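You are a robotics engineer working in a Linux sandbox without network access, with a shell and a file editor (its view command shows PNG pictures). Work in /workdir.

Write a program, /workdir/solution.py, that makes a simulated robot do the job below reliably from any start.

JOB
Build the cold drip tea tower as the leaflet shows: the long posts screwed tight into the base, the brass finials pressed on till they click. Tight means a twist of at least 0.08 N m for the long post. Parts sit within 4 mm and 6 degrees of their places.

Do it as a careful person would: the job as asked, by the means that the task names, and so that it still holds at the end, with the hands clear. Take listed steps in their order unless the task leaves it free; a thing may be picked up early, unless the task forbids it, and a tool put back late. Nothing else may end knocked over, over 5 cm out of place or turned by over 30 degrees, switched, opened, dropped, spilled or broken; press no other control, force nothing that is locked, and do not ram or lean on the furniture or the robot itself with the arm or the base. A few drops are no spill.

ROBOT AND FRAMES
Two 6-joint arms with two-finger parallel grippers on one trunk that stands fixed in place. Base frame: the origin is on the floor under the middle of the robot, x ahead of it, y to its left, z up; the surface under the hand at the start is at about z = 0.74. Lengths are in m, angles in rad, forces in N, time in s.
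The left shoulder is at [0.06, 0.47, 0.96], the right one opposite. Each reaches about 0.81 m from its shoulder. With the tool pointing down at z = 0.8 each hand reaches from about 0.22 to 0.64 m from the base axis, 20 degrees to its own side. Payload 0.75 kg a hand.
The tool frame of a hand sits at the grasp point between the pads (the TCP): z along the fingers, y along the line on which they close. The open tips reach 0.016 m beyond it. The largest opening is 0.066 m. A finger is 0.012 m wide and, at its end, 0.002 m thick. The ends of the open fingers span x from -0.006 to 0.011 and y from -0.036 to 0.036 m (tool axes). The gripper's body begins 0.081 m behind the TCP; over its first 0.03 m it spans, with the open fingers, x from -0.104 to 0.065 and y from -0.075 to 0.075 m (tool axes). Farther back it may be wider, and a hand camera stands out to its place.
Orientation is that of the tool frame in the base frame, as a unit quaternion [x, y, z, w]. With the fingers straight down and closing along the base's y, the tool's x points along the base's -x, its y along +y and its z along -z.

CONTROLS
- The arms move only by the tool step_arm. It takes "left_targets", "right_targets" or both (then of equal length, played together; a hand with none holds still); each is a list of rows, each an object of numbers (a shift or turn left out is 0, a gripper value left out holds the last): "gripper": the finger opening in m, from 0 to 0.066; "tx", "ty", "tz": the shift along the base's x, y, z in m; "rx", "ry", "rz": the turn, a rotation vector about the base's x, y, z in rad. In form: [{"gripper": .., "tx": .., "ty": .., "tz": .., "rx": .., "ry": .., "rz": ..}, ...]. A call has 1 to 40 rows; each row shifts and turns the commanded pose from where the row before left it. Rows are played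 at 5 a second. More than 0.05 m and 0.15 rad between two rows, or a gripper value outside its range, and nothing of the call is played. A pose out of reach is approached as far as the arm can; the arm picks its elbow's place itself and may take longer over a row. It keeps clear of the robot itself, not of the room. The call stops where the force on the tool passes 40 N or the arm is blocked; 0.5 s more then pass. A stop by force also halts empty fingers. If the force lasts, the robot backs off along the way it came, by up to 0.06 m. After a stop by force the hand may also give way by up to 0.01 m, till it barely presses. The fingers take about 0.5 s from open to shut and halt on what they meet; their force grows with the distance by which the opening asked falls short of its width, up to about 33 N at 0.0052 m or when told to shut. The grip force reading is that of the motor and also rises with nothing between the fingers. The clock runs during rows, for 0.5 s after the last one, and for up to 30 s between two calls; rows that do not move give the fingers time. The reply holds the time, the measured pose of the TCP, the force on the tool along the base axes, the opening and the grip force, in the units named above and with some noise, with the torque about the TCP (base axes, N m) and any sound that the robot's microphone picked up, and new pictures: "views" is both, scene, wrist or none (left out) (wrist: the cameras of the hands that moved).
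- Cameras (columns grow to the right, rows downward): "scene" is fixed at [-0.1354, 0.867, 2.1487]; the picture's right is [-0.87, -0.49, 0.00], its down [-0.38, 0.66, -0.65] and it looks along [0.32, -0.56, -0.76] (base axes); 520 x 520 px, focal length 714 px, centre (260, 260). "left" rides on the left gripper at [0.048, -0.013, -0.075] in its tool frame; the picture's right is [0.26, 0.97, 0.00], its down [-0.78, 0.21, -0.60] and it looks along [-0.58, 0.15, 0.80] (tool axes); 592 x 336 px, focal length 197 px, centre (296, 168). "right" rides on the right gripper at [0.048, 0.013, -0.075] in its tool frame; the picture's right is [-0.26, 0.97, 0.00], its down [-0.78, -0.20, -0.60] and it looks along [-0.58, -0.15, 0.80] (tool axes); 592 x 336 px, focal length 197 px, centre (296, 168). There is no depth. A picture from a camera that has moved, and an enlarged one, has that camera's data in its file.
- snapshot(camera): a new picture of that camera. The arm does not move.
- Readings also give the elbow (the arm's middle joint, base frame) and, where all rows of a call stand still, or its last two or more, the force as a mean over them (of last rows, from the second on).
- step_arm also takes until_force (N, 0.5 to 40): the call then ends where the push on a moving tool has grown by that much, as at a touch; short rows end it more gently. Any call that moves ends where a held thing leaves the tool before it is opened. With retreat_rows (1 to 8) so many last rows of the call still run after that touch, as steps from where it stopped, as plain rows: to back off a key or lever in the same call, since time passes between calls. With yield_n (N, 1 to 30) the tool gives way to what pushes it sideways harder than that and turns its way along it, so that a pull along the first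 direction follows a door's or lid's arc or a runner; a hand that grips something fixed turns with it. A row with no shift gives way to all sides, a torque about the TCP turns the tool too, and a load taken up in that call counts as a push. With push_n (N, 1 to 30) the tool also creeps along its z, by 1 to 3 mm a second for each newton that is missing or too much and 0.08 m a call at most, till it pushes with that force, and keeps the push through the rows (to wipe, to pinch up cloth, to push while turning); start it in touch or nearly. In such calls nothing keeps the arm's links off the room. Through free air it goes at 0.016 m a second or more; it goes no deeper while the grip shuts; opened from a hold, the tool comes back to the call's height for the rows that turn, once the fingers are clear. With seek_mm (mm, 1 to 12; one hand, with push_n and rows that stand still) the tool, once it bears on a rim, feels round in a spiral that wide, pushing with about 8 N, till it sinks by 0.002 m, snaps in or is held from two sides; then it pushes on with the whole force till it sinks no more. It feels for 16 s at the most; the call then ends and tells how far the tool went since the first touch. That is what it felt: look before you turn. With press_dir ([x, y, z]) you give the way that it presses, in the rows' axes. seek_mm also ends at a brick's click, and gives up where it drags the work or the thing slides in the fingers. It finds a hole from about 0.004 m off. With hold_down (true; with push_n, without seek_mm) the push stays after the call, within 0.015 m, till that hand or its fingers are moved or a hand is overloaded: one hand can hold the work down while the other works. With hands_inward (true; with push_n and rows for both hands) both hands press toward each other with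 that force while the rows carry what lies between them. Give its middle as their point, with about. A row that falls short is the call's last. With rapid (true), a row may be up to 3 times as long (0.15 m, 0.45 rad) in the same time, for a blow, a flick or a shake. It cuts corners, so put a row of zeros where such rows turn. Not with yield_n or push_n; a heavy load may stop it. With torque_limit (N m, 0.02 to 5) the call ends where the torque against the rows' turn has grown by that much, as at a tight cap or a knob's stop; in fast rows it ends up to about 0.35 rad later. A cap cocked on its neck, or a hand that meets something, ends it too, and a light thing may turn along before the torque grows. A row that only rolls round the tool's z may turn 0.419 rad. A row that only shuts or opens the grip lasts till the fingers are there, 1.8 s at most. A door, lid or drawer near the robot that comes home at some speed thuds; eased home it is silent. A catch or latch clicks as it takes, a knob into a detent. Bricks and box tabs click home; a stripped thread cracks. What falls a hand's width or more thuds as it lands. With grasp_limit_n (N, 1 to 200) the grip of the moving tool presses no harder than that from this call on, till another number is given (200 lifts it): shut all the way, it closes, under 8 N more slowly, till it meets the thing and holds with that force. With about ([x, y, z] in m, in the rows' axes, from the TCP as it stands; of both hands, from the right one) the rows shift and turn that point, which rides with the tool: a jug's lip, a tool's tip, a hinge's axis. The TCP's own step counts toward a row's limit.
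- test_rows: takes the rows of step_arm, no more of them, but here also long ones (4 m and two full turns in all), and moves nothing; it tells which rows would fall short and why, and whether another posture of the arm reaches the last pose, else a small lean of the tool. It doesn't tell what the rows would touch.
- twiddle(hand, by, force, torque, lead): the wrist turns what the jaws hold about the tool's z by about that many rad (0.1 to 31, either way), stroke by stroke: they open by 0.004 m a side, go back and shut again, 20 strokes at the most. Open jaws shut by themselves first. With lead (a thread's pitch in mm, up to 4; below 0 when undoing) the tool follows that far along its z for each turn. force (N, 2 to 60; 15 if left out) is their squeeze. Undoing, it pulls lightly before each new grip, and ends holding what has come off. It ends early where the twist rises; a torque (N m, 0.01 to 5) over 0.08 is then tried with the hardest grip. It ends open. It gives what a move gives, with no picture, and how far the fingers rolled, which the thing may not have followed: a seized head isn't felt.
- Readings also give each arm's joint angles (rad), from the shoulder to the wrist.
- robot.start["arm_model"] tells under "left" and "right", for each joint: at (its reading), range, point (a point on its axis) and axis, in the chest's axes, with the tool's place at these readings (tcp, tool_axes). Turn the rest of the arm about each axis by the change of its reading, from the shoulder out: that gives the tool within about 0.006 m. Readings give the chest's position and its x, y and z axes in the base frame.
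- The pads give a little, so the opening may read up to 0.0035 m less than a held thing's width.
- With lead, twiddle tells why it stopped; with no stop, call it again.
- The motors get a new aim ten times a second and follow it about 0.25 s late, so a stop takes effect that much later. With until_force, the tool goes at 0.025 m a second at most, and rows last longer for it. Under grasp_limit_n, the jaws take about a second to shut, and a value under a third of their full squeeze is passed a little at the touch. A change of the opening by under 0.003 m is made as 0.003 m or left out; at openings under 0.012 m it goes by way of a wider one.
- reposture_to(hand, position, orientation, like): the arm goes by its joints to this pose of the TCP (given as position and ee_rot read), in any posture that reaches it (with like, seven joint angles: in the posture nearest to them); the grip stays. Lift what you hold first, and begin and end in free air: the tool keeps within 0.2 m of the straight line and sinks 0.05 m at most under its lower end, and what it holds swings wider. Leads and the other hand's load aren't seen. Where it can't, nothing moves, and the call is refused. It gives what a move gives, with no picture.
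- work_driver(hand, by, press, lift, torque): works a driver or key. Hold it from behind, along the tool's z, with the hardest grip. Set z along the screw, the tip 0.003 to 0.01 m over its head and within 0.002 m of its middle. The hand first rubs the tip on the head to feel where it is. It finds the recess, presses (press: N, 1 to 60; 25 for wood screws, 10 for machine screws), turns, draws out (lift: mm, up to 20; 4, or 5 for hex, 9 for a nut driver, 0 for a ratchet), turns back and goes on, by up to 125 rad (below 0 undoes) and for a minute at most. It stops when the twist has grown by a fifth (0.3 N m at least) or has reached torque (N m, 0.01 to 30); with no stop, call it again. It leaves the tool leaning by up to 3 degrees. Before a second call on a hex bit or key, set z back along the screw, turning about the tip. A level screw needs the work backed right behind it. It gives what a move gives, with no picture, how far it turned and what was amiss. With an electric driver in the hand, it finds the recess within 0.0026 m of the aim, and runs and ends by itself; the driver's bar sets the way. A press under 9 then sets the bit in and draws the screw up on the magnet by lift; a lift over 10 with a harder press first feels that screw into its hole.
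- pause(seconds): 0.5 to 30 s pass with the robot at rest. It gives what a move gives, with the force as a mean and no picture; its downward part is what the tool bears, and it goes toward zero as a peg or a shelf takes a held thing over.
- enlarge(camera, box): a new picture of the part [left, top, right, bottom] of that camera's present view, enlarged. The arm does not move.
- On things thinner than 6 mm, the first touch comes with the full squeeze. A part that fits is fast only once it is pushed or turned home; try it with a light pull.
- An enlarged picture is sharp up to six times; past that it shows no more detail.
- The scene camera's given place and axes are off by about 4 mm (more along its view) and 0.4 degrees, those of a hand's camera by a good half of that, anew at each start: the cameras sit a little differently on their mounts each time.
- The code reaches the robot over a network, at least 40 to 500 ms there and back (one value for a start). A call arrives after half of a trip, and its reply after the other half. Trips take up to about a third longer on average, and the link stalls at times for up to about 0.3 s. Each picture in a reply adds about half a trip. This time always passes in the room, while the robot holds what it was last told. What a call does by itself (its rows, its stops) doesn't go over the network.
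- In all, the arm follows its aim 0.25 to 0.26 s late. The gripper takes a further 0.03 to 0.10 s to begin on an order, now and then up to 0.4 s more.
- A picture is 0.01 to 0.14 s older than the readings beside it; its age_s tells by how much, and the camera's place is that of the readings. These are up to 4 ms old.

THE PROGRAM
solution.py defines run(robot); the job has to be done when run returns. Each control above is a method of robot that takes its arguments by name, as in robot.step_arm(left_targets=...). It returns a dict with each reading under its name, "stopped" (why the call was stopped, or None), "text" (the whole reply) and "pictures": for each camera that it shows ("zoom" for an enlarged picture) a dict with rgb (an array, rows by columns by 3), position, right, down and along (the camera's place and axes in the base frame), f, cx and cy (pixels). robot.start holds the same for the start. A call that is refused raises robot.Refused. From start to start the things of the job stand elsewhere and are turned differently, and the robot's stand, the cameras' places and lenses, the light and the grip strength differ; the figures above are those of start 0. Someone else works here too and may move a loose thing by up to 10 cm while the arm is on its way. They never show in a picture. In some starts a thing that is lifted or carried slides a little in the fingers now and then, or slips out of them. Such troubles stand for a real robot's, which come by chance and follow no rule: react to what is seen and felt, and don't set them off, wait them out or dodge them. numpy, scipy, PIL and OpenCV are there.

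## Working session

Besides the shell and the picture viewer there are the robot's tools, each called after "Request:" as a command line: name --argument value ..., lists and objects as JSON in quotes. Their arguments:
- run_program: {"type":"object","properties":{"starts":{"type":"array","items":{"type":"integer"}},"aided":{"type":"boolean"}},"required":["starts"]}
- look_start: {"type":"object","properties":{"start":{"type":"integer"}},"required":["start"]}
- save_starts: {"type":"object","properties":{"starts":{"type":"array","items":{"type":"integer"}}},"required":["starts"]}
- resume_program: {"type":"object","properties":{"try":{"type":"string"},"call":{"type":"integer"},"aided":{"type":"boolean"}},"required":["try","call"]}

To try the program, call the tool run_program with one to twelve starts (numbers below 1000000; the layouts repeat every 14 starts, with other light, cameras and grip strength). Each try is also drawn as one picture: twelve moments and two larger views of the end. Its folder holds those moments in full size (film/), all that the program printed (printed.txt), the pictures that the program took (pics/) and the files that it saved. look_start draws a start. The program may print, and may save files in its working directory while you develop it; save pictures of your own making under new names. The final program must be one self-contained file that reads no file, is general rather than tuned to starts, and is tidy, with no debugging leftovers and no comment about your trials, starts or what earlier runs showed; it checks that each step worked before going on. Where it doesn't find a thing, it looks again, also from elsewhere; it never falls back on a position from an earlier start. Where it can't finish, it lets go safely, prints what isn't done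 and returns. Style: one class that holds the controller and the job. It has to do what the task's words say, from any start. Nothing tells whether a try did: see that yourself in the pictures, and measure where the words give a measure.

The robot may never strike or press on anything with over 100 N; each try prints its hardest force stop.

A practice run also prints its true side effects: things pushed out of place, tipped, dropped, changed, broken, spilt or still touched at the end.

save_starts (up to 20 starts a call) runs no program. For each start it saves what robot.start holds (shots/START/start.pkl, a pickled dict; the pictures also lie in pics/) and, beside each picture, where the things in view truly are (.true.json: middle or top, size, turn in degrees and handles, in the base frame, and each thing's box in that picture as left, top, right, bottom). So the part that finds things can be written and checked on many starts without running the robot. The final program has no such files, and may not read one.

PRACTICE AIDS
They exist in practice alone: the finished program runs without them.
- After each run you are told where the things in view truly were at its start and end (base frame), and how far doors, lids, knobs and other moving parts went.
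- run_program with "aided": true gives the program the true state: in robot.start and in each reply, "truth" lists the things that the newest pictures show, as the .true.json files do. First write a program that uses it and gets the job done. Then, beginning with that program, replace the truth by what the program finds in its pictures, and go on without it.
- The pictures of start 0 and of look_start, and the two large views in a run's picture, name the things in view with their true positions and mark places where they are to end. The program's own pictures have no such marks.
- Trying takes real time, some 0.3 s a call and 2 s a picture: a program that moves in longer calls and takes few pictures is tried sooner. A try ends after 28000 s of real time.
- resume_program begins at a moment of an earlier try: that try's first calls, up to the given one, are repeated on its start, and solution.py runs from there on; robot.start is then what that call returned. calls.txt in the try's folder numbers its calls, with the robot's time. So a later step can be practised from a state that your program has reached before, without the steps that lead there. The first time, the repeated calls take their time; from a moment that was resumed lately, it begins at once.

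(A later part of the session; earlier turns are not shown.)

```bash
cd /workdir/dev; cat p5_grasp.py p7_job.py
```

```text
    # ------------------------------------------------------------ choosing a grasp

    def site_costs(self, arm, part, frame, rise, back=APPROACH, beside=None):
        """How awkward it is to hold the part at that frame in each way, to come and go, and to raise it.

        beside gives the joints of the other arm, if that has to stay near.
        """
        how, stand_in = HANDLING[part.kind], Record(drawing=part.drawing, frame=frame)
        tools = frame @ how.tools.reshape(-1, 4, 4)
        stations = [(backed(tools, k * back), how.opening) for k in ((0, .4, 1) if back else (0,))]
        stations += [(shifted(tools, up * UP), how.width) for up in np.arange(rise, 0, -.045)]
        q = inverse(arm, np.array([frames for frames, _ in stations]))
        room = margin(arm, q).min(0)
        costs = np.where(room > 0, .08 / (np.maximum(room, 0) + .04), np.inf)
        for k, (_, opening) in enumerate(stations):
            alive = np.nonzero(np.isfinite(costs))[0]
            centres, radii = arm_balls(arm, q[k, alive], opening)
            gaps = self.room_gaps(centres, radii, [part])
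            if opening == how.opening:
                gaps = np.minimum(gaps, gap_to(stand_in, centres, radii))
            gap = np.minimum(2 * gaps[:, :FINGER_BALLS].min(1), gaps[:, FINGER_BALLS:].min(1))
            if beside is not None:
                gap = np.minimum(gap, self.arm_gaps(arm, centres, radii, beside) - .005)
            costs[alive] += np.where(gap > .003, np.maximum(.015 / np.maximum(gap, .003) - 1, 0) / (1 + k), np.inf)
        return costs.reshape(how.tools.shape[:2])

    def site(self, part, frame, rise):
        """The costs at that frame by arm, way, turn of the part that makes no difference to it, and remaining azimuth."""
        period = len(AZIMUTHS) // 3 if part.kind == "shelf" else 1
        costs = np.array([self.site_costs(arm, part, frame, rise) + HANDLING[part.kind].dislike / 2 for arm in self.arms])
        return Record(frame=frame, costs=costs.reshape(2, -1, len(AZIMUTHS) // period, period), period=period)

    def leg(self, part, start, end):
        """The easiest grasp that takes the part from one site to another."""
        costs = start.costs.min(2) + end.costs.min(2)
        hand, way, phase = np.unravel_index(costs.argmin(), costs.shape)
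        first, last = (site.costs[hand, way, :, phase].argmin() * site.period for site in (start, end))
        return Record(arm=self.arms[hand], part=part, cost=costs.min(), tool=HANDLING[part.kind].tools[way, first + phase],
                      origin=start.frame, goal=end.frame, final=True,
                      spin=pose(np.zeros(3), about(2, AZIMUTHS[last] - AZIMUTHS[first])))

    def free_spots(self, part, count):
        """Places on the board with room round them, within easy reach of the arms."""
        spots = self.board + lattice(.02, BOARD[0] - .045, BOARD[1] - .045, 0)
        room = np.min([norm((spots - middle(other))[:, :2]) - other.drawing.radius - .03 * other.seated
                       for other in self.around(part)], 0) - part.drawing.radius
        reaches = np.array([norm((spots - arm.shoulder)[:, :2]) for arm in self.arms])
        merit = np.minimum(room, .06) - .3 * np.maximum(reaches.min(0) - .5, 0) - .3 * np.maximum(reaches.max(0) - .62, 0)
        chosen = []
        for k in np.argsort(-merit):
            if room[k] > .02 and len(chosen) < count and all(norm(spots[k] - spot) > .05 for spot in chosen):
                chosen.append(spots[k])
        return chosen

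    def stopovers(self, part):
        """Sites where the part can be set down to be gripped anew."""
        spots = self.free_spots(part, 10)
        frames = [pose(spot) for spot in spots if part.kind not in ("long post", "shelf", "globe")]
        if part.kind == "globe":
            frames = [shifted(cup.frame, .001 * UP) for cup in self.fixtures if cup.kind == "cup"]
        elif lean(part.frame) > 1:
            frames += [frame for spot in spots[:3] for frame in resting(part.drawing, spot, np.pi / 2, AZIMUTHS[::3])]
        return [self.site(part, frame, LIFT) for frame in frames]

    def relays(self, part, start, end, stops):
        """The first legs of ways that lead over one or two of the stops; each costs as much as its whole way."""
        onward = np.array([self.leg(part, stop, end).cost for stop in stops])
        grasps = [self.leg(part, start, stop) for stop in stops]
        for grasp, stop, direct in zip(grasps, stops, onward):
            further = min(self.leg(part, stop, other).cost + rest for other, rest in zip(stops, onward))
            grasp.cost, grasp.final = grasp.cost + STOPOVER + min(direct, STOPOVER + further), False
        return grasps

    def choose_grasp(self, part, step):
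        """The first leg of the easiest way of the part to the step's seat."""
        start, end = self.site(part, part.frame, LIFT), self.site(part, self.seat_of(step), HANDLING[part.kind].rise)
        grasps = [self.leg(part, start, end)]
        if grasps[0].cost > 2 * STOPOVER and np.isfinite(start.costs).any():
            grasps += self.relays(part, start, end, self.stopovers(part))
        return min(grasps, key=lambda grasp: grasp.cost)

    def choose_rescue(self, part):
        """The grasp that moves the part away if the growing tower would shut it in, or None."""
        step = [step for step in self.steps if step.kind == part.kind][-1]
        start, fixtures = self.site(part, part.frame, LIFT), self.fixtures
        ghost = Record(**{**vars(self.base), "drawing": drawing([], [], [(82, 0, step.height / MM)])})
        self.fixtures = fixtures + [ghost]
        shut_in = self.site(part, part.frame, LIFT).costs.min() > start.costs.min() + STOPOVER
        stops = self.stopovers(part) if shut_in else []
        self.fixtures = fixtures
        if stops:
            end = self.site(part, self.seat_of(step), HANDLING[part.kind].rise)
            grasp = min(self.relays(part, start, end, stops), key=lambda grasp: grasp.cost)
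            return grasp if np.isfinite(grasp.cost) else None
        return None

    def choose_bearing(self, arm, post):
        """The tool frame in which the shut fingers best bear on the base, well away from the post, and its cost."""
        spots = apply(self.base.frame, np.vstack([r * heading(AZIMUTHS[::2]) + .018 * UP for r in (.012, .028, .06, .072)]))
        axes = tool_axes(AZIMUTHS[:, None], TILTS[TILTS < 1][::2]).reshape(-1, 3, 3)
        tools = pose(spots[:, None] - axes @ FINGERTIP, axes).reshape(-1, 4, 4)
        q = inverse(arm, np.array([tools, backed(tools, APPROACH)]))
        room = margin(arm, q).min(0)
        tools, (centres, radii) = tools[room > 0], arm_balls(arm, q[:, room > 0], 0)
        gaps = self.room_gaps(centres, radii, [self.base])
        gaps[..., FINGER_BALLS:] = np.minimum(gaps, gap_to(self.base, centres, radii))[..., FINGER_BALLS:]
        busy = place(post.frame) + .05 * unit(self.other(arm).shoulder - place(post.frame))
        apart = (norm((centres[0] - busy)[..., :2]) - radii).min(-1)
        costs = .04 / (room[room > 0] + .04) + .02 / np.clip(gaps.min((0, 2)), .001, .02) + .2 / np.maximum(apart, .01)
        costs += tools[:, 2, 2] + 20 * norm((apply(tools, FINGERTIP[None])[:, 0] - place(self.base.frame))[:, :2])
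        return tools[costs.argmin()], costs.min()

    def choose_turning(self, part):
        """The hand and the way to hold the standing post that make for long, easy strokes, while the other holds the base."""
        how, frame, choices = HANDLING[part.kind], pose(place(part.frame)), []
        for arm in self.arms:
            bearing, effort = self.choose_bearing(self.other(arm), part)
            beside = inverse(self.other(arm), bearing)
            costs = worst = self.site_costs(arm, part, frame, 0, 0, beside) + how.dislike
            entries = self.site_costs(arm, part, frame, 0, APPROACH, beside)
            for steps in range(1, 19):
                worst = np.maximum(worst, np.roll(costs, -steps, 1))
                easiest = np.min([np.roll(entries, -k, 1) for k in range(steps + 1)], 0)
                total = worst + .3 * easiest + 40 / steps + .5 * effort
                way, low = np.unravel_index(total.argmin(), total.shape)
                entry = np.roll(entries[way], -low)[:steps + 1].argmin()
                choices.append(Record(cost=total.min(), arm=arm, part=part, tool=how.tools[way, low], bearing=bearing,
                                      entry=AZIMUTHS[entry], sweep=AZIMUTHS[steps]))
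        return min(choices, key=lambda choice: choice.cost)

    # ------------------------------------------------------------ the job

    def loose(self):
        return [part for part in self.parts if not part.seated and not part.lost]

    def plan(self, step):
        """The next grasp: one that saves a part from being shut in, or else one that serves the step."""
        for part in self.loose():
            if part.kind not in (step.kind, "long post", "shelf") and norm(place(part.frame) - part.safe_at) > .01:
                grasp = self.choose_rescue(part)
                if grasp:
                    return grasp
                part.safe_at = place(part.frame)
        alike = [other for other in self.steps if other.height == step.height and other.part is None]
        grasps = [[self.choose_grasp(part, other) for part in self.loose() if part.kind == step.kind] for other in alike]
        if not grasps[0]:
            raise Setback(f"no {step.kind} is to be found")
        costs = np.minimum([[grasp.cost for grasp in row] for row in grasps], [[1000]] + [[100]] * (len(alike) - 1))
        rows, columns = linear_sum_assignment(costs)
        grasp = grasps[0][columns[0] if rows[0] == 0 else costs[0].argmin()]
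        if not np.isfinite(grasp.cost):
            raise Setback(f"no way is found to bring the {step.kind} to its place")
        return grasp

    def fit_part(self, arm, step):
        """Puts the held part in its place, lets go of it and checks that it stays there."""
        part = arm.held
        watcher = self.put(arm, step)
        step.done = self.press(arm) if step.kind == "finial" else step.kind != "long post"
        self.let_go(arm)
        part.frame = self.seat_of(step)
        step.part, part.seated = part, True
        miss = self.confirm(step, (arm, watcher))
        if miss is None or norm(miss[:2]) > .003 or abs(miss[2]) > (step.entry if step.kind == "finial" else .003) or norm(miss[3:5]) > .08:
            step.part, step.done, part.seated, part.lost = None, False, False, miss is None
            raise Setback(f"the {step.kind} does not sit in its place")

    def press_again(self, step):
        site = self.site(step.part, step.part.frame, 0)
        grasp = self.leg(step.part, site, site)
        self.seize(grasp)
        step.done = self.press(grasp.arm)
        self.let_go(grasp.arm)
        miss = self.confirm(step, [grasp.arm])
        step.done |= miss is not None and miss[2] > -.001

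    def advance(self, step):
        """Does the next thing that the step needs."""
        arm = next((arm for arm in self.arms if arm.held), None)
        if step.part is not None:
            (self.screw if step.kind == "long post" else self.press_again)(step)
        elif arm is None:
            self.check_scene()
            self.take(self.plan(step))
        elif arm.grasp.final:
            self.fit_part(arm, step)
        else:
            self.set_down(arm, arm.grasp.goal @ arm.grasp.spin)

    def recover(self):
        """Brings both hands into free air after a setback, and notes what has slipped out of them."""
        for arm in self.arms:
            part = arm.held
            if part and arm.width < HANDLING[part.kind].width - .008:
                arm.held, part.lost = None, not part.seated
            with suppress(Setback):
                self.resync(arm, arm.joints)
                if arm.held and arm.held.seated:
                    self.let_go(arm)
                elif arm.held:
                    self.nudge(arm, place(arm.frame), .03 * UP, step=.007)
                elif self.clearance(arm, arm.joints[None])[0] < .02:
                    self.grip(arm, min(arm.width + .016, OPEN))
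                    self.nudge(arm, place(arm.frame), -APPROACH * arm.frame[:3, 2], step=.008)

    def carry_out(self, step):
        """Works at the step till it is done, or till setbacks or detours have become too many."""
        setbacks = 0
        for _ in range(40):
            try:
                self.advance(step)
            except Setback as trouble:
                print(f"Setback: {trouble}.")
                setbacks += 1
                self.recover()
            if step.done or setbacks > 6:
                break
        return step.done

    def withdraw(self):
        """Sets down what a hand still holds and takes both hands away from the work."""
        for arm in self.arms:
            with suppress(Setback):
                if arm.held:
                    self.put_aside(arm)
                self.park(arm)

    def put_aside(self, arm):
        """Sets the held part down where it was taken from."""
        self.set_down(arm, arm.grasp.origin)

    def build(self):
        try:
            self.prepare()
        except Setback as trouble:
            print(f"The tower is not begun: {trouble}.")
            return
        for step in self.steps:
            if not self.carry_out(step):
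                break
        self.withdraw()
        missing = [step.kind for step in self.steps if not step.done]
        print(f"Not done: {', '.join(missing)}." if missing else "The tower is built.")
```

```bash
cd /workdir/dev; cat p6_carry.py
```

```text
    # ------------------------------------------------------------ taking

    def locate(self, views, part, reach):
        """Finds a resting part anew within reach of where it was. Tells whether it is there."""
        before, step, others = part.frame, reach / 8, self.around(part)
        frames = shifted(before, lattice(step, reach, reach, 0))
        part.frame = frames[support_at(views, part, frames, step, others).argmax()]
        tilt = .03 if lean(before) > .05 else .003
        fit(views, [part], [slide([part], pose(landmark(part)), .003, .05, .0015, tilt)], others, slack=1.5 * step)
        self.trace(self.right, part, twist_between(before, part.frame))
        if trust(part) < .35:
            part.frame = before
            return False
        return True

    def close_up(self, camera, part):
        size = part.drawing
        return self.shoot(camera, middle(part), max(size.height / 2, size.radius) + .02)

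    def seize(self, grasp):
        """Comes at the part along the fingers, looking at it twice, and grips it."""
        arm, part, how = grasp.arm, grasp.part, HANDLING[grasp.part.kind]
        self.travel(arm, inverse(arm, backed(part.frame @ grasp.tool, APPROACH)))
        self.grip(arm, how.opening)
        for reach, back in ((.012, .028), (.004, .013)):
            if not self.locate([self.close_up(self.camera_of(arm), part)], part, reach) and back > .02:
                part.lost = not part.seated
                raise Setback(f"the {part.kind} is not where it was")
            goal = backed(part.frame @ grasp.tool, back)
            if back > .02:
                self.glide(arm, goal)
            self.settle(arm, place(goal), .002)
        self.settle(arm, place(part.frame @ grasp.tool), .001, tries=3)
        self.trace(arm, part, twist_between(arm.frame, part.frame @ grasp.tool))
        self.grip(arm, 0, grasp_limit_n=how.squeeze)
        if abs(arm.width - how.width) > .007:
            part.lost = not part.seated
            raise Setback(f"the {part.kind} is not between the fingers")
        arm.held, arm.hold, arm.grasp = part, np.linalg.inv(arm.frame) @ part.frame, grasp

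    def take(self, grasp):
        arm, part = grasp.arm, grasp.part
        self.seize(grasp)
        if part.kind == "shelf" and place(part.frame)[2] < self.board[2] + .03:
            self.fixtures.append(new_part("stand", pose(self.surface(place(part.frame)))))
        self.nudge(arm, place(arm.frame), LIFT * UP, step=.007)

    def let_go(self, arm):
        """Opens the fingers and draws them back along themselves."""
        part, arm.held = arm.held, None
        self.grip(arm, HANDLING[part.kind].opening)
        self.nudge(arm, place(arm.frame), -APPROACH * arm.frame[:3, 2], step=.008)

    # ------------------------------------------------------------ putting

    def tower(self):
        return [part for part in self.parts if part.seated]

    def seat_of(self, step, above=0.0):
        """The frame where the step's part belongs, as the tower now stands."""
        base = self.base.frame
        frame = pose(place(base) * [1, 1, 0] + (self.board[2] + step.height + above) * UP, about(2, yaw(base)))
        frame = shifted(frame, frame[:3, :3] @ step.offset)
        below = [earlier.part for earlier in self.steps if earlier.height < step.height and earlier.part]
        pins = np.array([top(part) for part in below if part.kind.endswith("post")][-3:])
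        rings = [earlier.part for earlier in self.steps if earlier.kind in ("shelf", "globe") and earlier.part and earlier is not step]
        if step.kind in ("short post", "finial") and len(pins) == 3:
            frame[:2, 3] = pins[norm(pins - place(frame)).argmin(), :2]
        elif step.kind == "shelf" and len(pins) == 3:
            centre = pins[:, :2].mean(0)
            spokes = (pins[:, :2] - centre) @ [1, 1j] * np.exp(-1j * yaw(base))
            frame = pose(np.r_[centre, frame[2, 3]], about(2, yaw(base) + np.angle((spokes ** 3).sum()) / 3))
        elif step.kind in ("glass", "globe", "lid") and rings:
            frame[:2, 3] = top(rings[-1])[:2]
        return frame

    def observe(self, cameras, centre, half, motions, subjects, search=None):
        """Measures the subjects and the tower against each other in new pictures of these cameras."""
        views = [self.shoot(camera, centre, half + .02 * (k == 0)) for k, camera in enumerate(cameras)]
        near = [part for part in self.tower() if gap_to(part, centre[None], 0.0)[0] < half + .03 and not any(part is s for s in subjects)]
        if search:
            search(views)
        motions = motions + [wobble(camera, .0015, .005) for camera in cameras[1:]]
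        motions += [wobble(part, .00015, .0015) for part in near if part.kind not in ("base", "long post")]
        before = [(thing, thing.frame) for thing in cameras + subjects + self.tower()]
        for again in (False, True):
            fit(views, subjects + near, motions + [slide(self.tower(), self.base.frame, .001, .01, 0, 0)], self.parts, slack=.004)
            if again or sum(part.seen * (part.match - .6) for part in near) > -10:
                break
            for thing, frame in before:
                thing.frame = frame
            self.retrace(views, near)
        return views

    def retrace(self, views, parts):
        """Searches where the tower, to which these parts belong, has slid to."""
        for step, half in ((.004, .024), (.0015, .0045)):
            trials = lattice(step, half, half, .75 * half)
            moves = pose(place(self.base.frame) + trials * [1, 1, 0], about(2, trials[:, 2] / .066)) @ pose(-place(self.base.frame))
            support = sum(support_at(views, part, moves @ part.frame, step, self.parts) * (part.seen + 1) ** .5 for part in parts)
            for part in self.tower():
                part.frame = moves[(support - 5 * norm(trials)).argmax()] @ part.frame

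    def observe_held(self, arm, centre, half, watcher, search=False):
        """Measures where the held part is, against the tower and in the hand."""
        part, cameras = arm.held, [self.camera_of(hand) for hand in (arm, watcher) if hand]
        own, before = cameras[0], cameras[0].frame
        motions = [motion([own, part], arm.frame, *[.0012] * 3, *[.003] * 3), wobble(own, .0001, .0005),
                   motion([part], arm.frame, *IN_HAND)]
        self.observe(cameras, centre, half, motions, [part], search and (lambda views: self.search_in_hand(arm, views)))
        arm.hold = np.linalg.inv(own.frame @ np.linalg.inv(before) @ arm.frame) @ part.frame

    def search_in_hand(self, arm, views):
        """Searches how far the part has slid and swung between the fingers."""
        part, across = arm.held, arm.frame[:3, 1]
        trials = lattice(.002, .018, .008, .012)
        along = part.frame[:3, 2]
        shifts = np.outer(trials[:, 0], along) + np.outer(trials[:, 1], np.cross(along, across))
        frames = pose(place(arm.frame) + shifts, turn(np.outer(trials[:, 2] / .05, across))) @ shifted(part.frame, -place(arm.frame))
        part.frame = frames[(support_at(views, part, frames, .002, self.around(part)) - 3 * norm(trials)).argmax()]

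    def miss(self, part, seat):
        """The twist that takes the part to the seat; only a shelf's turn about its axis matters."""
        twist = np.r_[place(seat) - place(part.frame), np.cross(part.frame[:3, 2], seat[:3, 2])]
        if part.kind == "shelf":
            twist[5] = wrap(3 * (yaw(seat) - yaw(part.frame))) / 3
        return twist

    def steer(self, arm, twist):
        """Moves the held part by this twist. The big joints jerk when they reverse, so on a short way down
        the wrist alone corrects sideways, as long as that leaves the part nearly square."""
        part = arm.frame @ arm.hold
        slopes = jacobian(arm, arm.joints + misreading(arm, arm.joints), place(part) - arm.errors[6:9])
        modes = np.c_[np.linalg.solve(slopes, np.eye(6)[2]), np.eye(6)[:, 3:]]
        weights = np.array([1, 1, 1, .015, .015, .06 if arm.held.kind == "shelf" else .01])
        move = modes @ np.linalg.lstsq(weights[:, None] * (slopes @ modes), weights * twist, rcond=None)[0]
        rest = twist - slopes @ move
        if -.015 < twist[2] < 0 and norm(rest[:2]) < .0005 and askew(arm.held, rest) < SQUARE:
            self.follow(arm, np.linspace(arm.joints, arm.joints + move, 3)[1:])
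        else:
            self.glide(arm, nudged(part, twist) @ np.linalg.inv(arm.hold), step=.007)

    def push(self, arm, force, frame=None):
        """Bears straight down with that force, by leading each soft joint as far as it will give."""
        q = arm.joints if frame is None else inverse(arm, frame)
        give = -force * jacobian(arm, q, place(arm.held.frame if arm.held else arm.frame))[2] / STIFFNESS
        self.send(arm, np.linspace(arm.command, q - arm.sag + give + arm.play * np.tanh(give / arm.play), 4)[1:])

    def bring(self, grasp, step):
        """Carries the part over its seat and posts the other hand to watch. Returns the watcher, if there is one."""
        arm, how, other = grasp.arm, HANDLING[step.kind], self.other(grasp.arm)
        seat = self.seat_of(step)
        tool = seat @ grasp.spin @ np.linalg.inv(arm.hold)
        if norm((place(tool) - place(arm.frame))[:2]) < .02:
            self.glide(arm, shifted(tool, how.rise * UP))
        else:
            self.travel(arm, inverse(arm, shifted(tool, how.rise * UP)))
        poses = [shifted(tool, step.entry * UP), tool, backed(tool, APPROACH)]
        mouth = place(seat) + (step.entry + .004) * UP
        if step.kind == "shelf":
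            points = mouth + HOLES @ seat[:3, :3].T - .01 * UP
        else:
            points = mouth + np.outer([0, .5, .9], UP) * min(arm.held.drawing.height, .13 if step.kind in GLASSWARE else .05)
        across = np.arctan2(tool[1, 1], tool[0, 1])
        return other if self.look_from(other, points, .22, .4, across, inverse(arm, np.array(poses))) else None

    def focus(self, step, above):
        """The centre and half size of what to look at when the part is that high above its seat."""
        size = DRAWINGS[step.kind]
        half = max(size.radius + .01, min(size.height * .7, .06 if size.opaque else .09), .03)
        return place(self.seat_of(step, above + min(size.height / 2, half - .02))), half

    def aim(self, arm, step, watcher):
        """Lowers the held part look by look till it hovers squarely just over its seat. Returns its miss of the mouth."""
        part, unseen = arm.held, 0
        for looks in range(14):
            above = place(part.frame)[2] - place(self.seat_of(step))[2]
            centre, half = self.focus(step, above)
            self.observe_held(arm, centre, half + .015 * (looks == 0), watcher, search=looks == 0 or part.match < .5)
            miss = self.miss(part, self.seat_of(step, step.entry))
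            self.trace(arm, part, miss)
            if trust(part) < .35:
                unseen += 1
                if unseen == 3:
                    break
                continue
            gap, leeway = -miss[2], 1 + looks / 10
            if gap < .007 and norm(miss[:2]) < .001 * leeway and askew(part, miss) < SQUARE * leeway:
                return miss
            miss[2] += .018 if gap > .025 else max(gap - .006, .0045) if gap > .007 else .002 if gap > .004 else .013
            self.steer(arm, miss)
        raise Setback(f"the {part.kind} can't be aimed at its place")

    def sink(self, arm, step, miss):
        """Lowers the aimed part into its seat. Returns how far it stays above it."""
        floor = place(arm.frame @ arm.hold)[2] + miss[2] - step.entry

        def left():
            self.trace(arm, arm.held, np.array([place(arm.held.frame)[2] - floor]))
            return place(arm.held.frame)[2] - floor

        self.steer(arm, miss - min(step.entry + .002, .006) * np.eye(6)[2])
        if left() > step.entry - .0025:
            self.push(arm, 3)
        if left() < step.entry - .002:
            if left() > .001:
                self.nudge(arm, place(arm.held.frame), -(left() + .002) * UP, step=.003, learn=False)
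            for force in (3, 7):
                if left() > .0015 and step.kind != "finial":
                    self.push(arm, force)
        return left()

    def put(self, arm, step):
        """Sets the held part into its seat. Returns the hand that watched, if one did."""
        watcher = self.bring(arm.grasp, step)
        for _ in range(4):
            left = self.sink(arm, step, self.aim(arm, step, watcher))
            if left < (step.entry - .002 if step.kind == "finial" else .002):
                return watcher
            self.nudge(arm, place(arm.frame), (step.entry + .014 - left) * UP)
        raise Setback(f"the {step.kind} does not go in")

    def confirm(self, step, hands):
        """Measures where the released part has come to rest. Returns its miss, or None if it is not there."""
        part, cameras = step.part, [self.camera_of(hand) for hand in hands if hand]
        motions = [wobble(cameras[0], .0012, .003), motion([part], pose(middle(part)), .001, .001, .002, .02, .02, .02)]
        self.observe(cameras, *self.focus(step, 0), motions, [part])
        miss = self.miss(part, self.seat_of(step))
        self.trace(hands[0], part, miss)
        return miss if trust(part) > .3 else None

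    def set_down(self, arm, goal):
        """Sets the held part down at that frame."""
        part = arm.held
        self.travel(arm, inverse(arm, shifted(goal, LIFT * UP) @ np.linalg.inv(arm.hold)))
        self.observe_held(arm, middle(part), part.drawing.height / 2 + .02, None, search=True)
        self.steer(arm, self.miss(part, shifted(goal, .012 * UP)))
        self.nudge(arm, place(part.frame), (place(goal)[2] - place(part.frame)[2] - .002) * UP, step=.003, learn=False)
        self.let_go(arm)
        part.frame = pose(np.r_[place(part.frame)[:2], place(goal)[2]], goal[:3, :3])

    # ------------------------------------------------------------ pressing and screwing

    def press(self, arm):
        """Pushes the held finial straight down, harder and harder, till it clicks. Tells whether it did."""
        start, drift, clicks = arm.frame, np.zeros(3), self.clicks
        for force in (6, 11, 16, 20, 24):
            drift += .7 * (place(arm.frame) - place(start)) * [1, 1, 0]
            self.push(arm, force, shifted(start, (place(arm.frame) - place(start)) * UP - drift))
            self.trace(arm, arm.held, np.r_[force / 1e3, twist_between(start, arm.frame)])
            if self.clicks > clicks:
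                break
        self.push(arm, 0, shifted(start, (place(arm.frame) - place(start)) * UP))
        return self.clicks > clicks

    def hold_base(self, arm, tool):
        """Bears on the base with shut fingers, so that it can't slide."""
        self.travel(arm, inverse(arm, backed(tool, APPROACH)))
        self.glide(arm, shifted(tool, .01 * UP), opening=0, grasp_limit_n=12)
        self.nudge(arm, place(arm.frame), place(tool) - place(arm.frame) - .002 * UP, learn=False)
        self.push(arm, 14)

    def release_base(self, arm):
        self.push(arm, 0)
        self.glide(arm, shifted(backed(arm.frame, APPROACH), .005 * UP))
        self.grip(arm, HANDLING["long post"].opening)

    def thread_left(self, arm, step):
        """Measures where the post stands and how far it has still to go in."""
        part, cameras = step.part, [self.camera_of(hand) for hand in (arm, self.other(arm))]
        motions = [motion(cameras[:1], pose(place(cameras[0].frame)), .0002, .0002, .002, .001, .001, .001),
                   motion([part], part.frame, .0001, .0001, .001, .003, .003, 0)]
        self.observe(cameras, place(part.frame) + .02 * UP, .05, motions, [part])
        if trust(part) < .35:
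            raise Setback("the post is not to be seen")
        return place(part.frame)[2] - place(self.base.frame)[2] - step.height + THREAD.length

    def swept(self, way, start, end):
        """The tool frames of a turn about the post between two angles."""
        angles = np.linspace(start, end, int(abs(end - start) / .135) + 2)
        return pose(place(way.part.frame), about(2, angles)) @ way.tool

    def stroke(self, way):
        """Turns the post clockwise with a grip so light that it slips before the thread can suffer."""
        arm, path = way.arm, self.swept(way, way.sweep, 0)
        self.settle(arm, place(path[0]), .0015, tries=1)
        self.grip(arm, 0, grasp_limit_n=12)
        if abs(arm.width - HANDLING["long post"].width) > .007:
            raise Setback("the post is not between the fingers")
        self.follow(arm, inverse(arm, path), learn=False)

    def screw(self, step):
        """Turns the standing post in, stroke by stroke, till it is down and sinks no more though it is turned on."""
        part, opening = step.part, HANDLING[step.kind].opening
        way = self.choose_turning(part)
        arm, at, lefts = way.arm, way.entry, []
        self.hold_base(self.other(arm), way.bearing)
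        self.travel(arm, inverse(arm, backed(self.swept(way, at, at)[0], APPROACH)), may_displace=False)
        self.thread_left(arm, step)
        self.glide(arm, self.swept(way, at, at)[0], opening=opening)
        span = int(np.ceil(4 / way.sweep))
        while not step.done and len(lefts) * way.sweep < 2 * THREAD.angle:
            path = inverse(arm, self.swept(way, at, way.sweep))
            self.follow(arm, path, opening=opening, wait=2)
            self.resync(arm, path[-1])
            lefts.append(self.thread_left(arm, step))
            self.trace(arm, part, np.r_[step.turned / 1e3, lefts[-1], twist_between(self.home, self.base.frame)[[0, 1, 5]]])
            self.stroke(way)
            at, step.turned = 0, step.turned + way.sweep
            stalled = len(lefts) > span and lefts[-1 - span] - lefts[-1] < .0005
            step.done = stalled and lefts[-1] < .002 and step.turned > THREAD.angle + 4
        self.follow(arm, inverse(arm, self.swept(way, at, way.entry)), opening=opening, wait=2)
        self.nudge(arm, place(arm.frame), -APPROACH * arm.frame[:3, 2], step=.008)
        self.release_base(self.other(arm))
        if not step.done:
            raise Setback("the post does not screw in")
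        part.frame = shifted(self.seat_of(step), -THREAD.length * UP)
```

```bash
cd /workdir/dev; cat p8_survey.py dbg.py; cat e15.py mkp.sh
```

```text
    # ------------------------------------------------------------ finding things

    def overview(self):
        """The scene camera's picture at twice its size."""
        width, height = self.optics["scene"].size // 2
        tiles = [[self.call("enlarge", camera="scene", box=[int(x), int(y), int(x + width), int(y + height)])["pictures"]["zoom"]
                  for x in (0, width)] for y in (0, height)]
        view = make_view({**tiles[0][0], "rgb": np.vstack([np.hstack([tile["rgb"] for tile in row]) for row in tiles])}, self.scene)
        self.mask_robot(view)
        return view

    def around(self, part):
        return [other for other in self.parts + self.fixtures if other is not part and other.frame is not None]

    def surface(self, points):
        """The points brought down onto the board or, beside it, onto the table."""
        beside = (np.abs(points - self.board)[..., :2] > BOARD[:2]).any(-1)
        return points * [1, 1, 0] + (self.board[2] - BOARD[2] * beside)[..., None] * UP

    def refine(self, views, part, tilt):
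        """Fits a roughly placed part, which may tilt that far, to the views. Tells how well they bear it out."""
        views, others = best_views(views, part, 5), self.around(part)
        pivot, rise = pose(landmark(part)), .0001 if len(views) == 1 else .006 if tilt else .001
        if part.kind in ("base", "shelf"):
            fit(views, [part], [slide([part], pivot, .003, 0, rise)], others, slack=.004)
            frames = swung(part.frame, place(part.frame), np.arange(-1.05, 1.05, .05))
            part.frame = frames[support_at(views, part, frames, .002, others).argmax()]
        for slack in (.006, .003) if tilt else (.004,):
            fit(views, [part], [slide([part], pivot, .003, .03 + tilt, rise, tilt)], others, slack)
        return trust(part)

    def settle_on(self, views, part, frames):
        """Refines the part from each of these frames and keeps the best, rather upright than tilted. Returns its merit."""
        trials = [(frame, 0) for frame in frames if not lean(frame)] + [(frame, .1) for frame in frames if len(views) > 1]
        results = []
        for part.frame, tilt in trials:
            merit = self.refine(views, part, tilt) - .8 * tilt
            clashes = any(overlap(part, other) for other in self.parts if not other.lost and other is not part)
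            results.append((merit - clashes, part.frame))
        merit, part.frame = max(results, key=lambda result: result[0])
        return merit

    def tumble(self, views, part):
        """The frames, of all directions near the part's place, that the views bear out best."""
        views, others, size = best_views(views, part, 4), self.around(part), part.drawing
        centre, trials = landmark(part), []
        for tilt in np.linspace(0, np.pi, 11):
            for azimuth in np.linspace(0, 2 * np.pi, int(18 * np.sin(tilt)) + 1, endpoint=False):
                part.frame = resting(size, self.surface(centre), tilt, azimuth)
                part.frame = shifted(part.frame, (centre - landmark(part)) * [1, 1, 0])
                frames = shifted(part.frame, lattice(.003, .012, .012, .003))
                support = support_at(views, part, frames, .003, others)
                trials.append((support.max() + (not tilt), frames[support.argmax()]))
        return [frame for _, frame in sorted(trials, key=lambda trial: -trial[0])[:7]]

    def candidates(self, kind, views, half, tilt, count):
        """The likeliest places of such a part, resting with that tilt, that near the board's middle."""
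        probe, step = new_part(kind), .004
        size, others = probe.drawing, [other for other in self.around(probe) if not other.lost]
        spots = self.surface(self.board + lattice(step, *half, 0))
        for other in self.parts:
            if not other.lost:
                spots = spots[gap_to(other, spots + size.radius * UP, .5 * min(size.radius, size.height)) > 0]
        trials = [resting(size, spots + (0 if tilt else RAISED.get(kind, 0)) * UP, tilt, azimuth)
                  for azimuth in (np.arange(0, 2 * np.pi, 4 * step / size.height) if tilt else [0])]
        support, found = np.array([scan(views, probe, frames, step, others) for frames in trials]), []
        for _ in range(count):
            trial, spot = np.unravel_index(support.argmax(), support.shape)
            support[:, norm(spots - spots[spot]) < 1.5 * size.radius] = 0
            found.append(new_part(kind, trials[trial][spot]))
        return found

    def lost(self, kind=None):
        return [part for part in self.parts if part.lost and kind in (None, part.kind)]

    def accept(self, views, probe, frames):
        """Takes the probe's place for a lost part of its kind, if the views bear it out."""
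        if self.lost(probe.kind) and self.settle_on(views, probe, frames) > FOUND[probe.kind in GLASSWARE]:
            part = min(self.lost(probe.kind), key=lambda part: 1 if part.frame is None else norm(middle(part) - middle(probe)))
            part.frame, part.lost = probe.frame, False

    def find(self, kind, views, half=FIELD):
        """Searches the views for the lost parts of that kind, as they usually stand."""
        if self.lost(kind):
            probes = self.candidates(kind, views, half, 0, len(self.lost(kind)) + 3)
            for probe in sorted(probes, key=lambda probe: -self.settle_on(views, Record(**vars(probe)), [probe.frame])):
                self.accept(views, probe, [probe.frame])

    def find_fallen(self, kind, views):
        """Searches the views for lost parts that lie in any way, and takes a close look at what may be one."""
        probes = [probe for tilt in (0, np.pi / 2) for probe in self.candidates(kind, views, FIELD, tilt, 4)]
        merits = [self.settle_on(views, probe, [probe.frame] + self.tumble(views, probe)) for probe in probes]
        seen = []
        for k in np.argsort(merits)[::-1]:
            probe = probes[k]
            if self.lost(kind) and merits[k] > .3 and len(seen) < 3 and all(norm(middle(probe) - spot) > .02 for spot in seen):
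                seen.append(middle(probe))
                close = self.inspect(probe)
                self.accept(close, probe, [probe.frame] + self.tumble(close, probe))

    def inspect(self, part):
        """Close views of the part from several sides."""
        arm = min((arm for arm in self.arms if not arm.held), key=lambda arm: norm(arm.shoulder - middle(part)))
        views = [self.close_up(self.scene, part)]
        for elevation, azimuth in ((1.2, None), (.6, 0), (.6, np.pi / 2)):
            if self.look_from(arm, middle(part), .2, elevation, azimuth, [self.other(arm).joints], room=.04):
                views.append(self.close_up(self.camera_of(arm), part))
        return views

    def search(self, views):
        """Looks over the table from more and more places, till no part is lost."""
        spots = [self.board + [x, y, 0] for x in (-.1, .12) for y in (-.38, -.19, 0, .19, .38)]
        while True:
            for kind in KIT:
                if len(views) > 1:
                    self.find(kind, views)
                if len(spots) in (0, 6) and self.lost(kind):
                    self.find_fallen(kind, views)
            if not self.lost() or not spots:
                break
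            spot = spots.pop(int(np.argmin([self.promise(spot, views) for spot in spots])))
            for arm in sorted(self.arms, key=lambda arm: norm(arm.shoulder - spot))[:1 + (abs(spot[1]) < .2)]:
                if not arm.held and self.look_from(arm, spot, .28, 1.15, None, [self.other(arm).joints], room=.05):
                    views.append(self.shoot(self.camera_of(arm)))
        self.leaflet = max([self.leaflet] + [middle(part)[0] + part.drawing.radius - self.board[0]
                                             for part in self.parts if not part.lost])

    def check_scene(self):
        """Looks whether the loose parts are still in their places, and searches for those that are not."""
        view = self.shoot(self.scene, self.board, BOARD[1] + .03)
        for part in self.parts:
            if not part.seated and not part.lost:
                edges = outline(view, part, hiders(view, part, self.around(part)))
                if len(edges.points) > 30:
                    part.lost = support_at([view], part, shifted(part.frame, lattice(.002, .002, .002, 0)), .002, self.around(part)).max() < .15
        if self.lost():
            for arm in self.arms:
                self.park(arm, ASIDE)
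            self.search([self.overview()])

    def promise(self, spot, views):
        """Low for a spot near where a lost part was last, or one that no view shows from near."""
        places = [middle(part) for part in self.lost() if part.frame is not None]
        if places:
            return norm(np.array(places) - spot).min()
        return sum(in_sight(view, spot) / norm(place(view.camera.frame) - spot) ** 2 for view in views)

    # ------------------------------------------------------------ calibrating

    def calibrate(self, views, parts, motions, slack, afresh=False):
        """Sharpens the arms' error models by fitting the parts' outlines to these views, or makes them afresh."""
        cameras = [view.camera for view in views if view.camera is not self.scene]
        arms = [arm for arm in self.arms if any(camera.arm is arm for camera in cameras)]
        doubts = [ARM_DOUBT if afresh else arm.doubt for arm in arms]
        errors = [[(camera, camera_slopes(arm, camera.joints) @ doubt) for camera in cameras if camera.arm is arm]
                  for arm, doubt in zip(arms, doubts)]
        for camera in cameras:
            camera.frame = camera_frame(camera.arm, camera.joints)
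        gone = np.ravel([afresh * arm.errors / np.diag(ARM_DOUBT) for arm in arms])
        motions = errors + motions + [wobble(camera, .0005, .0015) for camera in cameras]
        amounts, covariance = fit(views, parts, motions, self.parts, slack, gone)
        for k, (arm, doubt) in enumerate(zip(arms, doubts)):
            own = slice(k * len(ARM_DOUBT), (k + 1) * len(ARM_DOUBT))
            arm.errors, arm.doubt = arm.errors + doubt @ amounts[own], doubt @ np.linalg.cholesky(covariance[own, own])
        self.take_in(self.now)

    def adjust(self, views, slack):
        """Fits the arms, the scene camera and all found parts to each other."""
        parts = [part for part in self.parts if not part.lost]
        motions = [wobble(self.scene, .006, .008), slide(parts, self.base.frame, .01, .01, 0, 0)]
        motions += [slide([part], part.frame, .005, .03, .0002 if part is self.base else .002) for part in parts]
        self.calibrate(views, parts, motions, slack, afresh=True)
        self.board = place(self.base.frame) * [1, 1, 0] + self.board * UP

    def sight(self, view):
        """Takes one picture of a hand's camera into its arm's error model, if it shows the found parts."""
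        camera, arm, parts = view.camera, view.camera.arm, [part for part in self.parts if not part.lost]
        before = arm.errors, arm.doubt
        guess = camera.frame = camera_frame(arm, camera.joints)
        slopes = camera_slopes(arm, camera.joints) @ arm.doubt
        half = np.clip(2.5 * norm(slopes[3:]).max(), .03, .14)
        swivel([view], parts, half, half / 7)
        spread = slopes @ slopes.T + np.diag(np.repeat([.004, .01], 3)) ** 2
        arm.errors = arm.errors + arm.doubt @ slopes.T @ np.linalg.solve(spread, twist_between(guess, camera.frame))
        self.calibrate([view], parts, [wobble(camera, .001, .003)], .012)
        seen = sum(part.seen for part in parts)
        if seen > 60 and sum(part.seen * part.match for part in parts) > .5 * seen:
            return True
        arm.errors, arm.doubt = before
        return False

    def tour(self, arm):
        """Takes pictures of the board from high postures that bring out the arm's errors."""
        toward, views = np.arctan2(*(self.board - arm.shoulder)[1::-1]), []
        for reach, height, off, tilt, swing, roll in TOUR:
            azimuth = toward + arm.side * off
            spot = arm.shoulder * [1, 1, 0] + reach * heading(azimuth) + height * UP
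            self.move(arm, [inverse(arm, pose(spot, tool_axes(azimuth + swing, tilt, roll)))])
            views.append(self.shoot(self.camera_of(arm)))
        self.move(arm, [PARKED * [arm.side, 1, 1, 1, 1, 1]])
        return views

    def prepare(self):
        """Finds the base, calibrates the arms and the cameras, and finds all parts."""
        for arm in self.arms:
            self.resync(arm, arm.joints)
        for posture in (ASIDE, PARKED, ASIDE):
            for arm in self.arms:
                self.move(arm, np.array([PARKED, posture]) * [arm.side, 1, 1, 1, 1, 1])
            overview = self.overview()
            self.find("base", [overview], half=(.2, .4))
            if not self.base.lost:
                break
        else:
            raise Setback("the base is not to be seen")
        self.board = place(self.base.frame) * [1, 1, 0] + self.board * UP
        self.find("shelf", [overview])
        self.register([overview] + [view for arm in self.arms for view in self.tour(arm)])

    def register(self, pictures):
        views = pictures[:1]
        for _ in range(2):
            views += [view for view in pictures if not any(view is known for known in views) and self.sight(view)]
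            self.adjust(views, .008)
        if min(sum(view.camera.name == name for view in views) for name in HANDS) < 4:
            raise Setback("the hands' cameras do not make out the base")
        for part in self.parts[:3]:
            if not part.lost:
                self.refine(views, part, 0)
        for kind in ("shelf", "short post", "long post"):
            self.find(kind, views)
        self.adjust(views, .004)
        for view in pictures[1:]:
            if not any(view is known for known in views):
                view.camera.frame = camera_frame(view.camera.arm, view.camera.joints)
        self.home = self.base.frame
        posts = [place(part.frame) for part in self.parts if part.kind == "long post" and not part.lost]
        self.fixtures = [new_part("rack", pose(self.surface(a + t * (b - a))))
                         for a in posts for b in posts if norm(a - b) < .08 for t in (-.25, .25)]
        self.search(pictures)
        cups = [cup for cup in self.candidates("cup", pictures, BOARD[:2], 0, 3) if self.refine(pictures, cup, 0) > .45]
        self.fixtures += cups or [new_part("cup", pose(self.surface(place(part.frame))))
                                  for part in self.parts if part.kind == "globe" and not part.lost]

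import pickle, time, traceback, resource
from PIL import Image
np.set_printoptions(precision=1,suppress=True,linewidth=200)
def L(*a):
    with open('log.txt','a') as f: print(*a,file=f)
def overlay(view,parts,others=()):
    im=view.rgb.clip(0,255).astype(np.uint8).copy()
    cs,_=cv2.findContours(view.hidden,cv2.RETR_LIST,cv2.CHAIN_APPROX_NONE); cv2.drawContours(im,cs,-1,(0,200,255),1)
    for p in parts:
        e=outline(view,p,[o for o in (*parts,*others) if o is not p])
        for u in project(view,e.points)[0]: im[int(u[1]),int(u[0])]=(0,0,255); im[int(u[1])-1,int(u[0])]=(0,255,0)
    return im
def mkpart(kind,p,R=np.eye(3),sure=True):
    x=new_part(kind,pose(p,R)); x.seated=kind=="base"; return x
def kit(B):
    B=np.array([B[0],B[1],.75]); P=[mkpart('base',B)]+[mkpart('shelf',B+o) for o in ([-.095,.205,.012],[.085,.305,.012])]
    for y in (-.15,-.22,-.29): P+=[mkpart('long post',B+[.13,y,.007]),mkpart('short post',B+[.035,y,0])]
    return P
KIND={'tea flask':'flask','leaf glass':'glass','water globe':'globe','globe lid':'lid','brass finial':'finial','ring shelf':'shelf','tower base':'base','long post':'long post','short post':'short post'}
ARM0=pickle.load(open('/workdir/shots/0/start.pkl','rb'))['arm_model']
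class Dev(TowerBuilder):
    npic=0
    def __init__(s,robot):
        s.log=[]; super().__init__(robot)
    def call(s,control,**kw):
        r=s.raw=super().call(control,**kw)
        s.log.append((control,kw,{k:v for k,v in r.items() if k!='pictures'},[(a.joints,a.command,a.sag.copy()) for a in s.arms]))
        if 'text' in r:
            extra=[l for l in r['text'].split('\n') if not l.startswith(('t:','left_','right_','chest','left joints','right joints')) and 'has an f' not in l and l.strip() and l.strip()!='taken']
            extra=[l for l in extra if not l.startswith('stops so far')]
            if extra or r.get('stopped'): L('  [%d %s]'%(s.ncall0+len(s.log),control),r.get('stopped'),extra)
        return r
    def show(s,arm,tag='',goal=None):
        e='' if goal is None else twist_between(goal,arm.frame)*1e3
        print('%d t%.0f'%(len(s.log),s.now['t']),tag,place(arm.frame)*1e3,e,'lag',(arm.joints-arm.command)*1e3,'F',arm.force,'w%.1f'%(arm.width*1e3),s.now[arm.name+'_finger_force'])
    def pic(s,view,parts=None,tag=''):
        s.npic+=1; Image.fromarray(overlay(view,s.parts if parts is None else parts)).save('d%04d_%03d_%s%s.png'%(s.ncall0+len(s.log),s.npic,view.camera.name,tag))
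    def shoot(s,*a,**k):
        s.last=super().shoot(*a,**k); return s.last
    def tshow(s,part,tag=''):
        t=s.truth(part.kind,middle(part)); L('   truth',tag,part.kind,t,'est mid',middle(part)*1e3,'z0 %.1f'%(place(part.frame)[2]*1e3),'lean',part.frame[:2,2]*1e3)
    def trace(s,arm,p,m):
        if getattr(s,'lasttrace',None)==(len(s.log),len(m)): return
        s.lasttrace=(len(s.log),len(m))
        L('   %d t%.0f'%(s.ncall0+len(s.log),s.now['t']),p.kind,p.seen,'%.2f'%p.match,m*1e3,'F',arm.force,'w%.1f'%(arm.width*1e3))
    def observe(s,*a,**k):
        s.views=super().observe(*a,**k); s.seenparts=[Record(**vars(p)) for p in s.parts if p.seated or s.carried(p)]; return s.views
    def pics(s,tag=''):
        for v in s.views: s.pic(v,s.seenparts,tag)
    def dump(s,name='state.pkl'):
        pickle.dump(dict(arms=s.arms,parts=s.parts,scene=s.scene,log=s.log),open(name,'wb'))
    ncall0=0
    def ckpt(s,tag=''):
        n=s.ncall0+len(s.log); d={k:v for k,v in s.__dict__.items() if k not in('robot','raw','log','now','views','last','seenparts')}
        for v in d['optics'].values(): v.rgb=None; v.slopes={}; v.hidden=None
        pickle.dump(d,open('ck_%d.pkl'%n,'wb')); L('CKPT',n,tag,'t',s.now['t'])
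    @classmethod
    def resume(cls,robot,path):
        s=cls.__new__(cls); s.__dict__.update(pickle.load(open(path,'rb'))); s.robot=robot; s.log=[]; s.ncall0=int(path.split('_')[-1][:-4]); s.npic=0
        for a in s.arms:
            if not hasattr(a,'sag'): a.sag=SAG.copy()
            a.play=make_arm(a.name,ARM0[a.name],np.array([0,0,.96])).play
        for p in s.parts+getattr(s,'fixtures',[]):
            p.drawing=DRAWINGS[p.kind]
            if not hasattr(p,'safe_at'): p.safe_at=np.zeros(3)
            if not hasattr(p,'seated'): p.seated=p.kind=='base'
        s.take_in(robot.start if 'left_position' in robot.start else s.call('pause',seconds=.5)); return s
    def truth(s,kind,near=None,cam='scene'):
        T=[t for t in s.call('snapshot',camera=cam).get('truth',[]) if KIND.get(t['name'])==kind]
        if near is not None: T=sorted(T,key=lambda t:norm(np.array(t['centre'])-near))[:1]
        return [(t['centre'],t['yaw'],t['tilt'],t['foot_top_z']) for t in T]
    def true_parts(s,things):
        for t in things:
            k=KIND.get(t['name'])
            if k in ('flask','glass','globe','lid','finial'):
                c=np.array(t['centre']); p=np.array([c[0],c[1],t['foot_top_z'][0]])
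                if not any(o.kind==k and norm(place(o.frame)-p)<.02 for o in s.parts): s.parts.append(mkpart(k,p,sure=False))
    def get(s,kind,i=0): return [p for p in s.parts if p.kind==kind][i]
    def devworld(s,B):
        s.base=s.parts[0]; s.home=pose([*B,.75]); s.B=np.array([*B,.768]); s.board=np.array([*B,.75]); s.leaflet=.225; s.chance=np.random.default_rng(0)
        s.fixtures=[mkpart('rack',s.board+[.13,y,0]) for y in np.linspace(-.13,-.31,7)]+[mkpart('cup',s.board+[-.085,-.35,0])]
    def plan(s,step):
        t=time.process_time(); g=super().plan(step); T=g.part.frame@g.tool; T2=g.goal@g.spin@g.tool
        L('== plan',step.kind,':',g.part.kind,place(g.part.frame)*1e3,g.arm.name,'cost %.1f tilt %.2f>%.2f'%(g.cost,np.arccos(-T[2,2]),np.arccos(-T2[2,2])),'cpu %.1f'%(time.process_time()-t),'t%.0f'%s.now['t'],'final' if g.final else place(g.goal)*1e3)
        return g
    def advance(s,step):
        try: super().advance(step)
        except Setback as e:
            L('!! SETBACK',s.ncall0+len(s.log),'t%.0f'%s.now['t'],step.kind,e); s.nset=getattr(s,'nset',0)+1
            s.pic(s.last,[p for p in s.parts if p.frame is not None],'set')
            if hasattr(s,'views') and s.views[-1] is s.last: s.pics('set')
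            if s.nset>MAXSET: raise RuntimeError('too many setbacks')
            raise
    def retrace(s,views,parts):
        f=s.base.frame; super().retrace(views,parts); L('   retrace',[(p.kind,p.seen,round(p.match,2)) for p in parts],twist_between(f,s.base.frame)[[0,1,5]]*1e3)
    def padinfo(s,arm,part):
        M=np.linalg.inv(arm.frame)@part.frame; a=M[:3,2]; p=place(M); n=unit(np.cross(a,[0,1,0])); n*=np.sign(n[2]); 
        return 'off %.1f y %.1f tilt %.2f w %.1f ff %.1f'%((p-[.0035,0,0])@n*1e3,(p-a*(p@a))[1]*1e3,np.arccos(-arm.frame[2,2]),arm.width*1e3,s.now[arm.name+'_finger_force'])
    def stroke(s,way):
        super().stroke(way); o=s.other(way.arm); L('      stroke %.2f'%way.sweep,s.padinfo(way.arm,way.part),'Tz',s.now[way.arm.name+'_torque'][2],'F',way.arm.force,'holder',o.force)
    def aim(s,arm,step,watcher):
        m=super().aim(arm,step,watcher); s.pics('aim'+step.kind.replace(' ','')); return m
    def confirm(s,step,hands):
        m=super().confirm(step,hands); s.pics('conf'+step.kind.replace(' ','')); return m
    def carry_out(s,step):
        if step.done: return True
        ok=super().carry_out(step)
        if ok: s.tshow(step.part); s.tshow(s.base)
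        s.ckpt('%s %s cpu %.0f wall %.0f mem %d'%(step.kind,ok,time.process_time(),time.time()-T0,resource.getrusage(0).ru_maxrss/1024)); return ok and not (STOP and STOP(s,step))
    def prepare(s):
        if s.ncall0: return
        super().prepare()
        for p in s.parts+s.fixtures:
            if p.frame is None: L('  lost',p.kind)
            elif p.kind!='rack': L('  ',p.kind,middle(p)*1e3,'lean %.0f'%np.degrees(lean(p.frame)),p.seen,'%.2f'%p.match)
        s.ckpt('prepared cpu %.0f wall %.0f'%(time.process_time(),time.time()-T0))
T0=time.time(); MAXSET=5; STOP=None
def go(b):
    try: b.build()
    except Exception:
        L(traceback.format_exc()[-1500:]); print(traceback.format_exc()[-150:]); b.ckpt('fail')
    pickle.dump([(c,k,{a:v for a,v in r.items() if a not in('truth','arm_model')},j) for c,k,r,j in b.log],open('calls.pkl','wb'))
def run(robot): go(Dev(robot))
#!/bin/bash
cd /workdir/dev; cat p0_math.py p1_shapes.py p2_vision.py p3_ctl.py $(ls p[4-8]_*.py 2>/dev/null) dbg.py "$@" > ../solution.py; python3 -c "import ast;ast.parse(open('../solution.py').read())"
```

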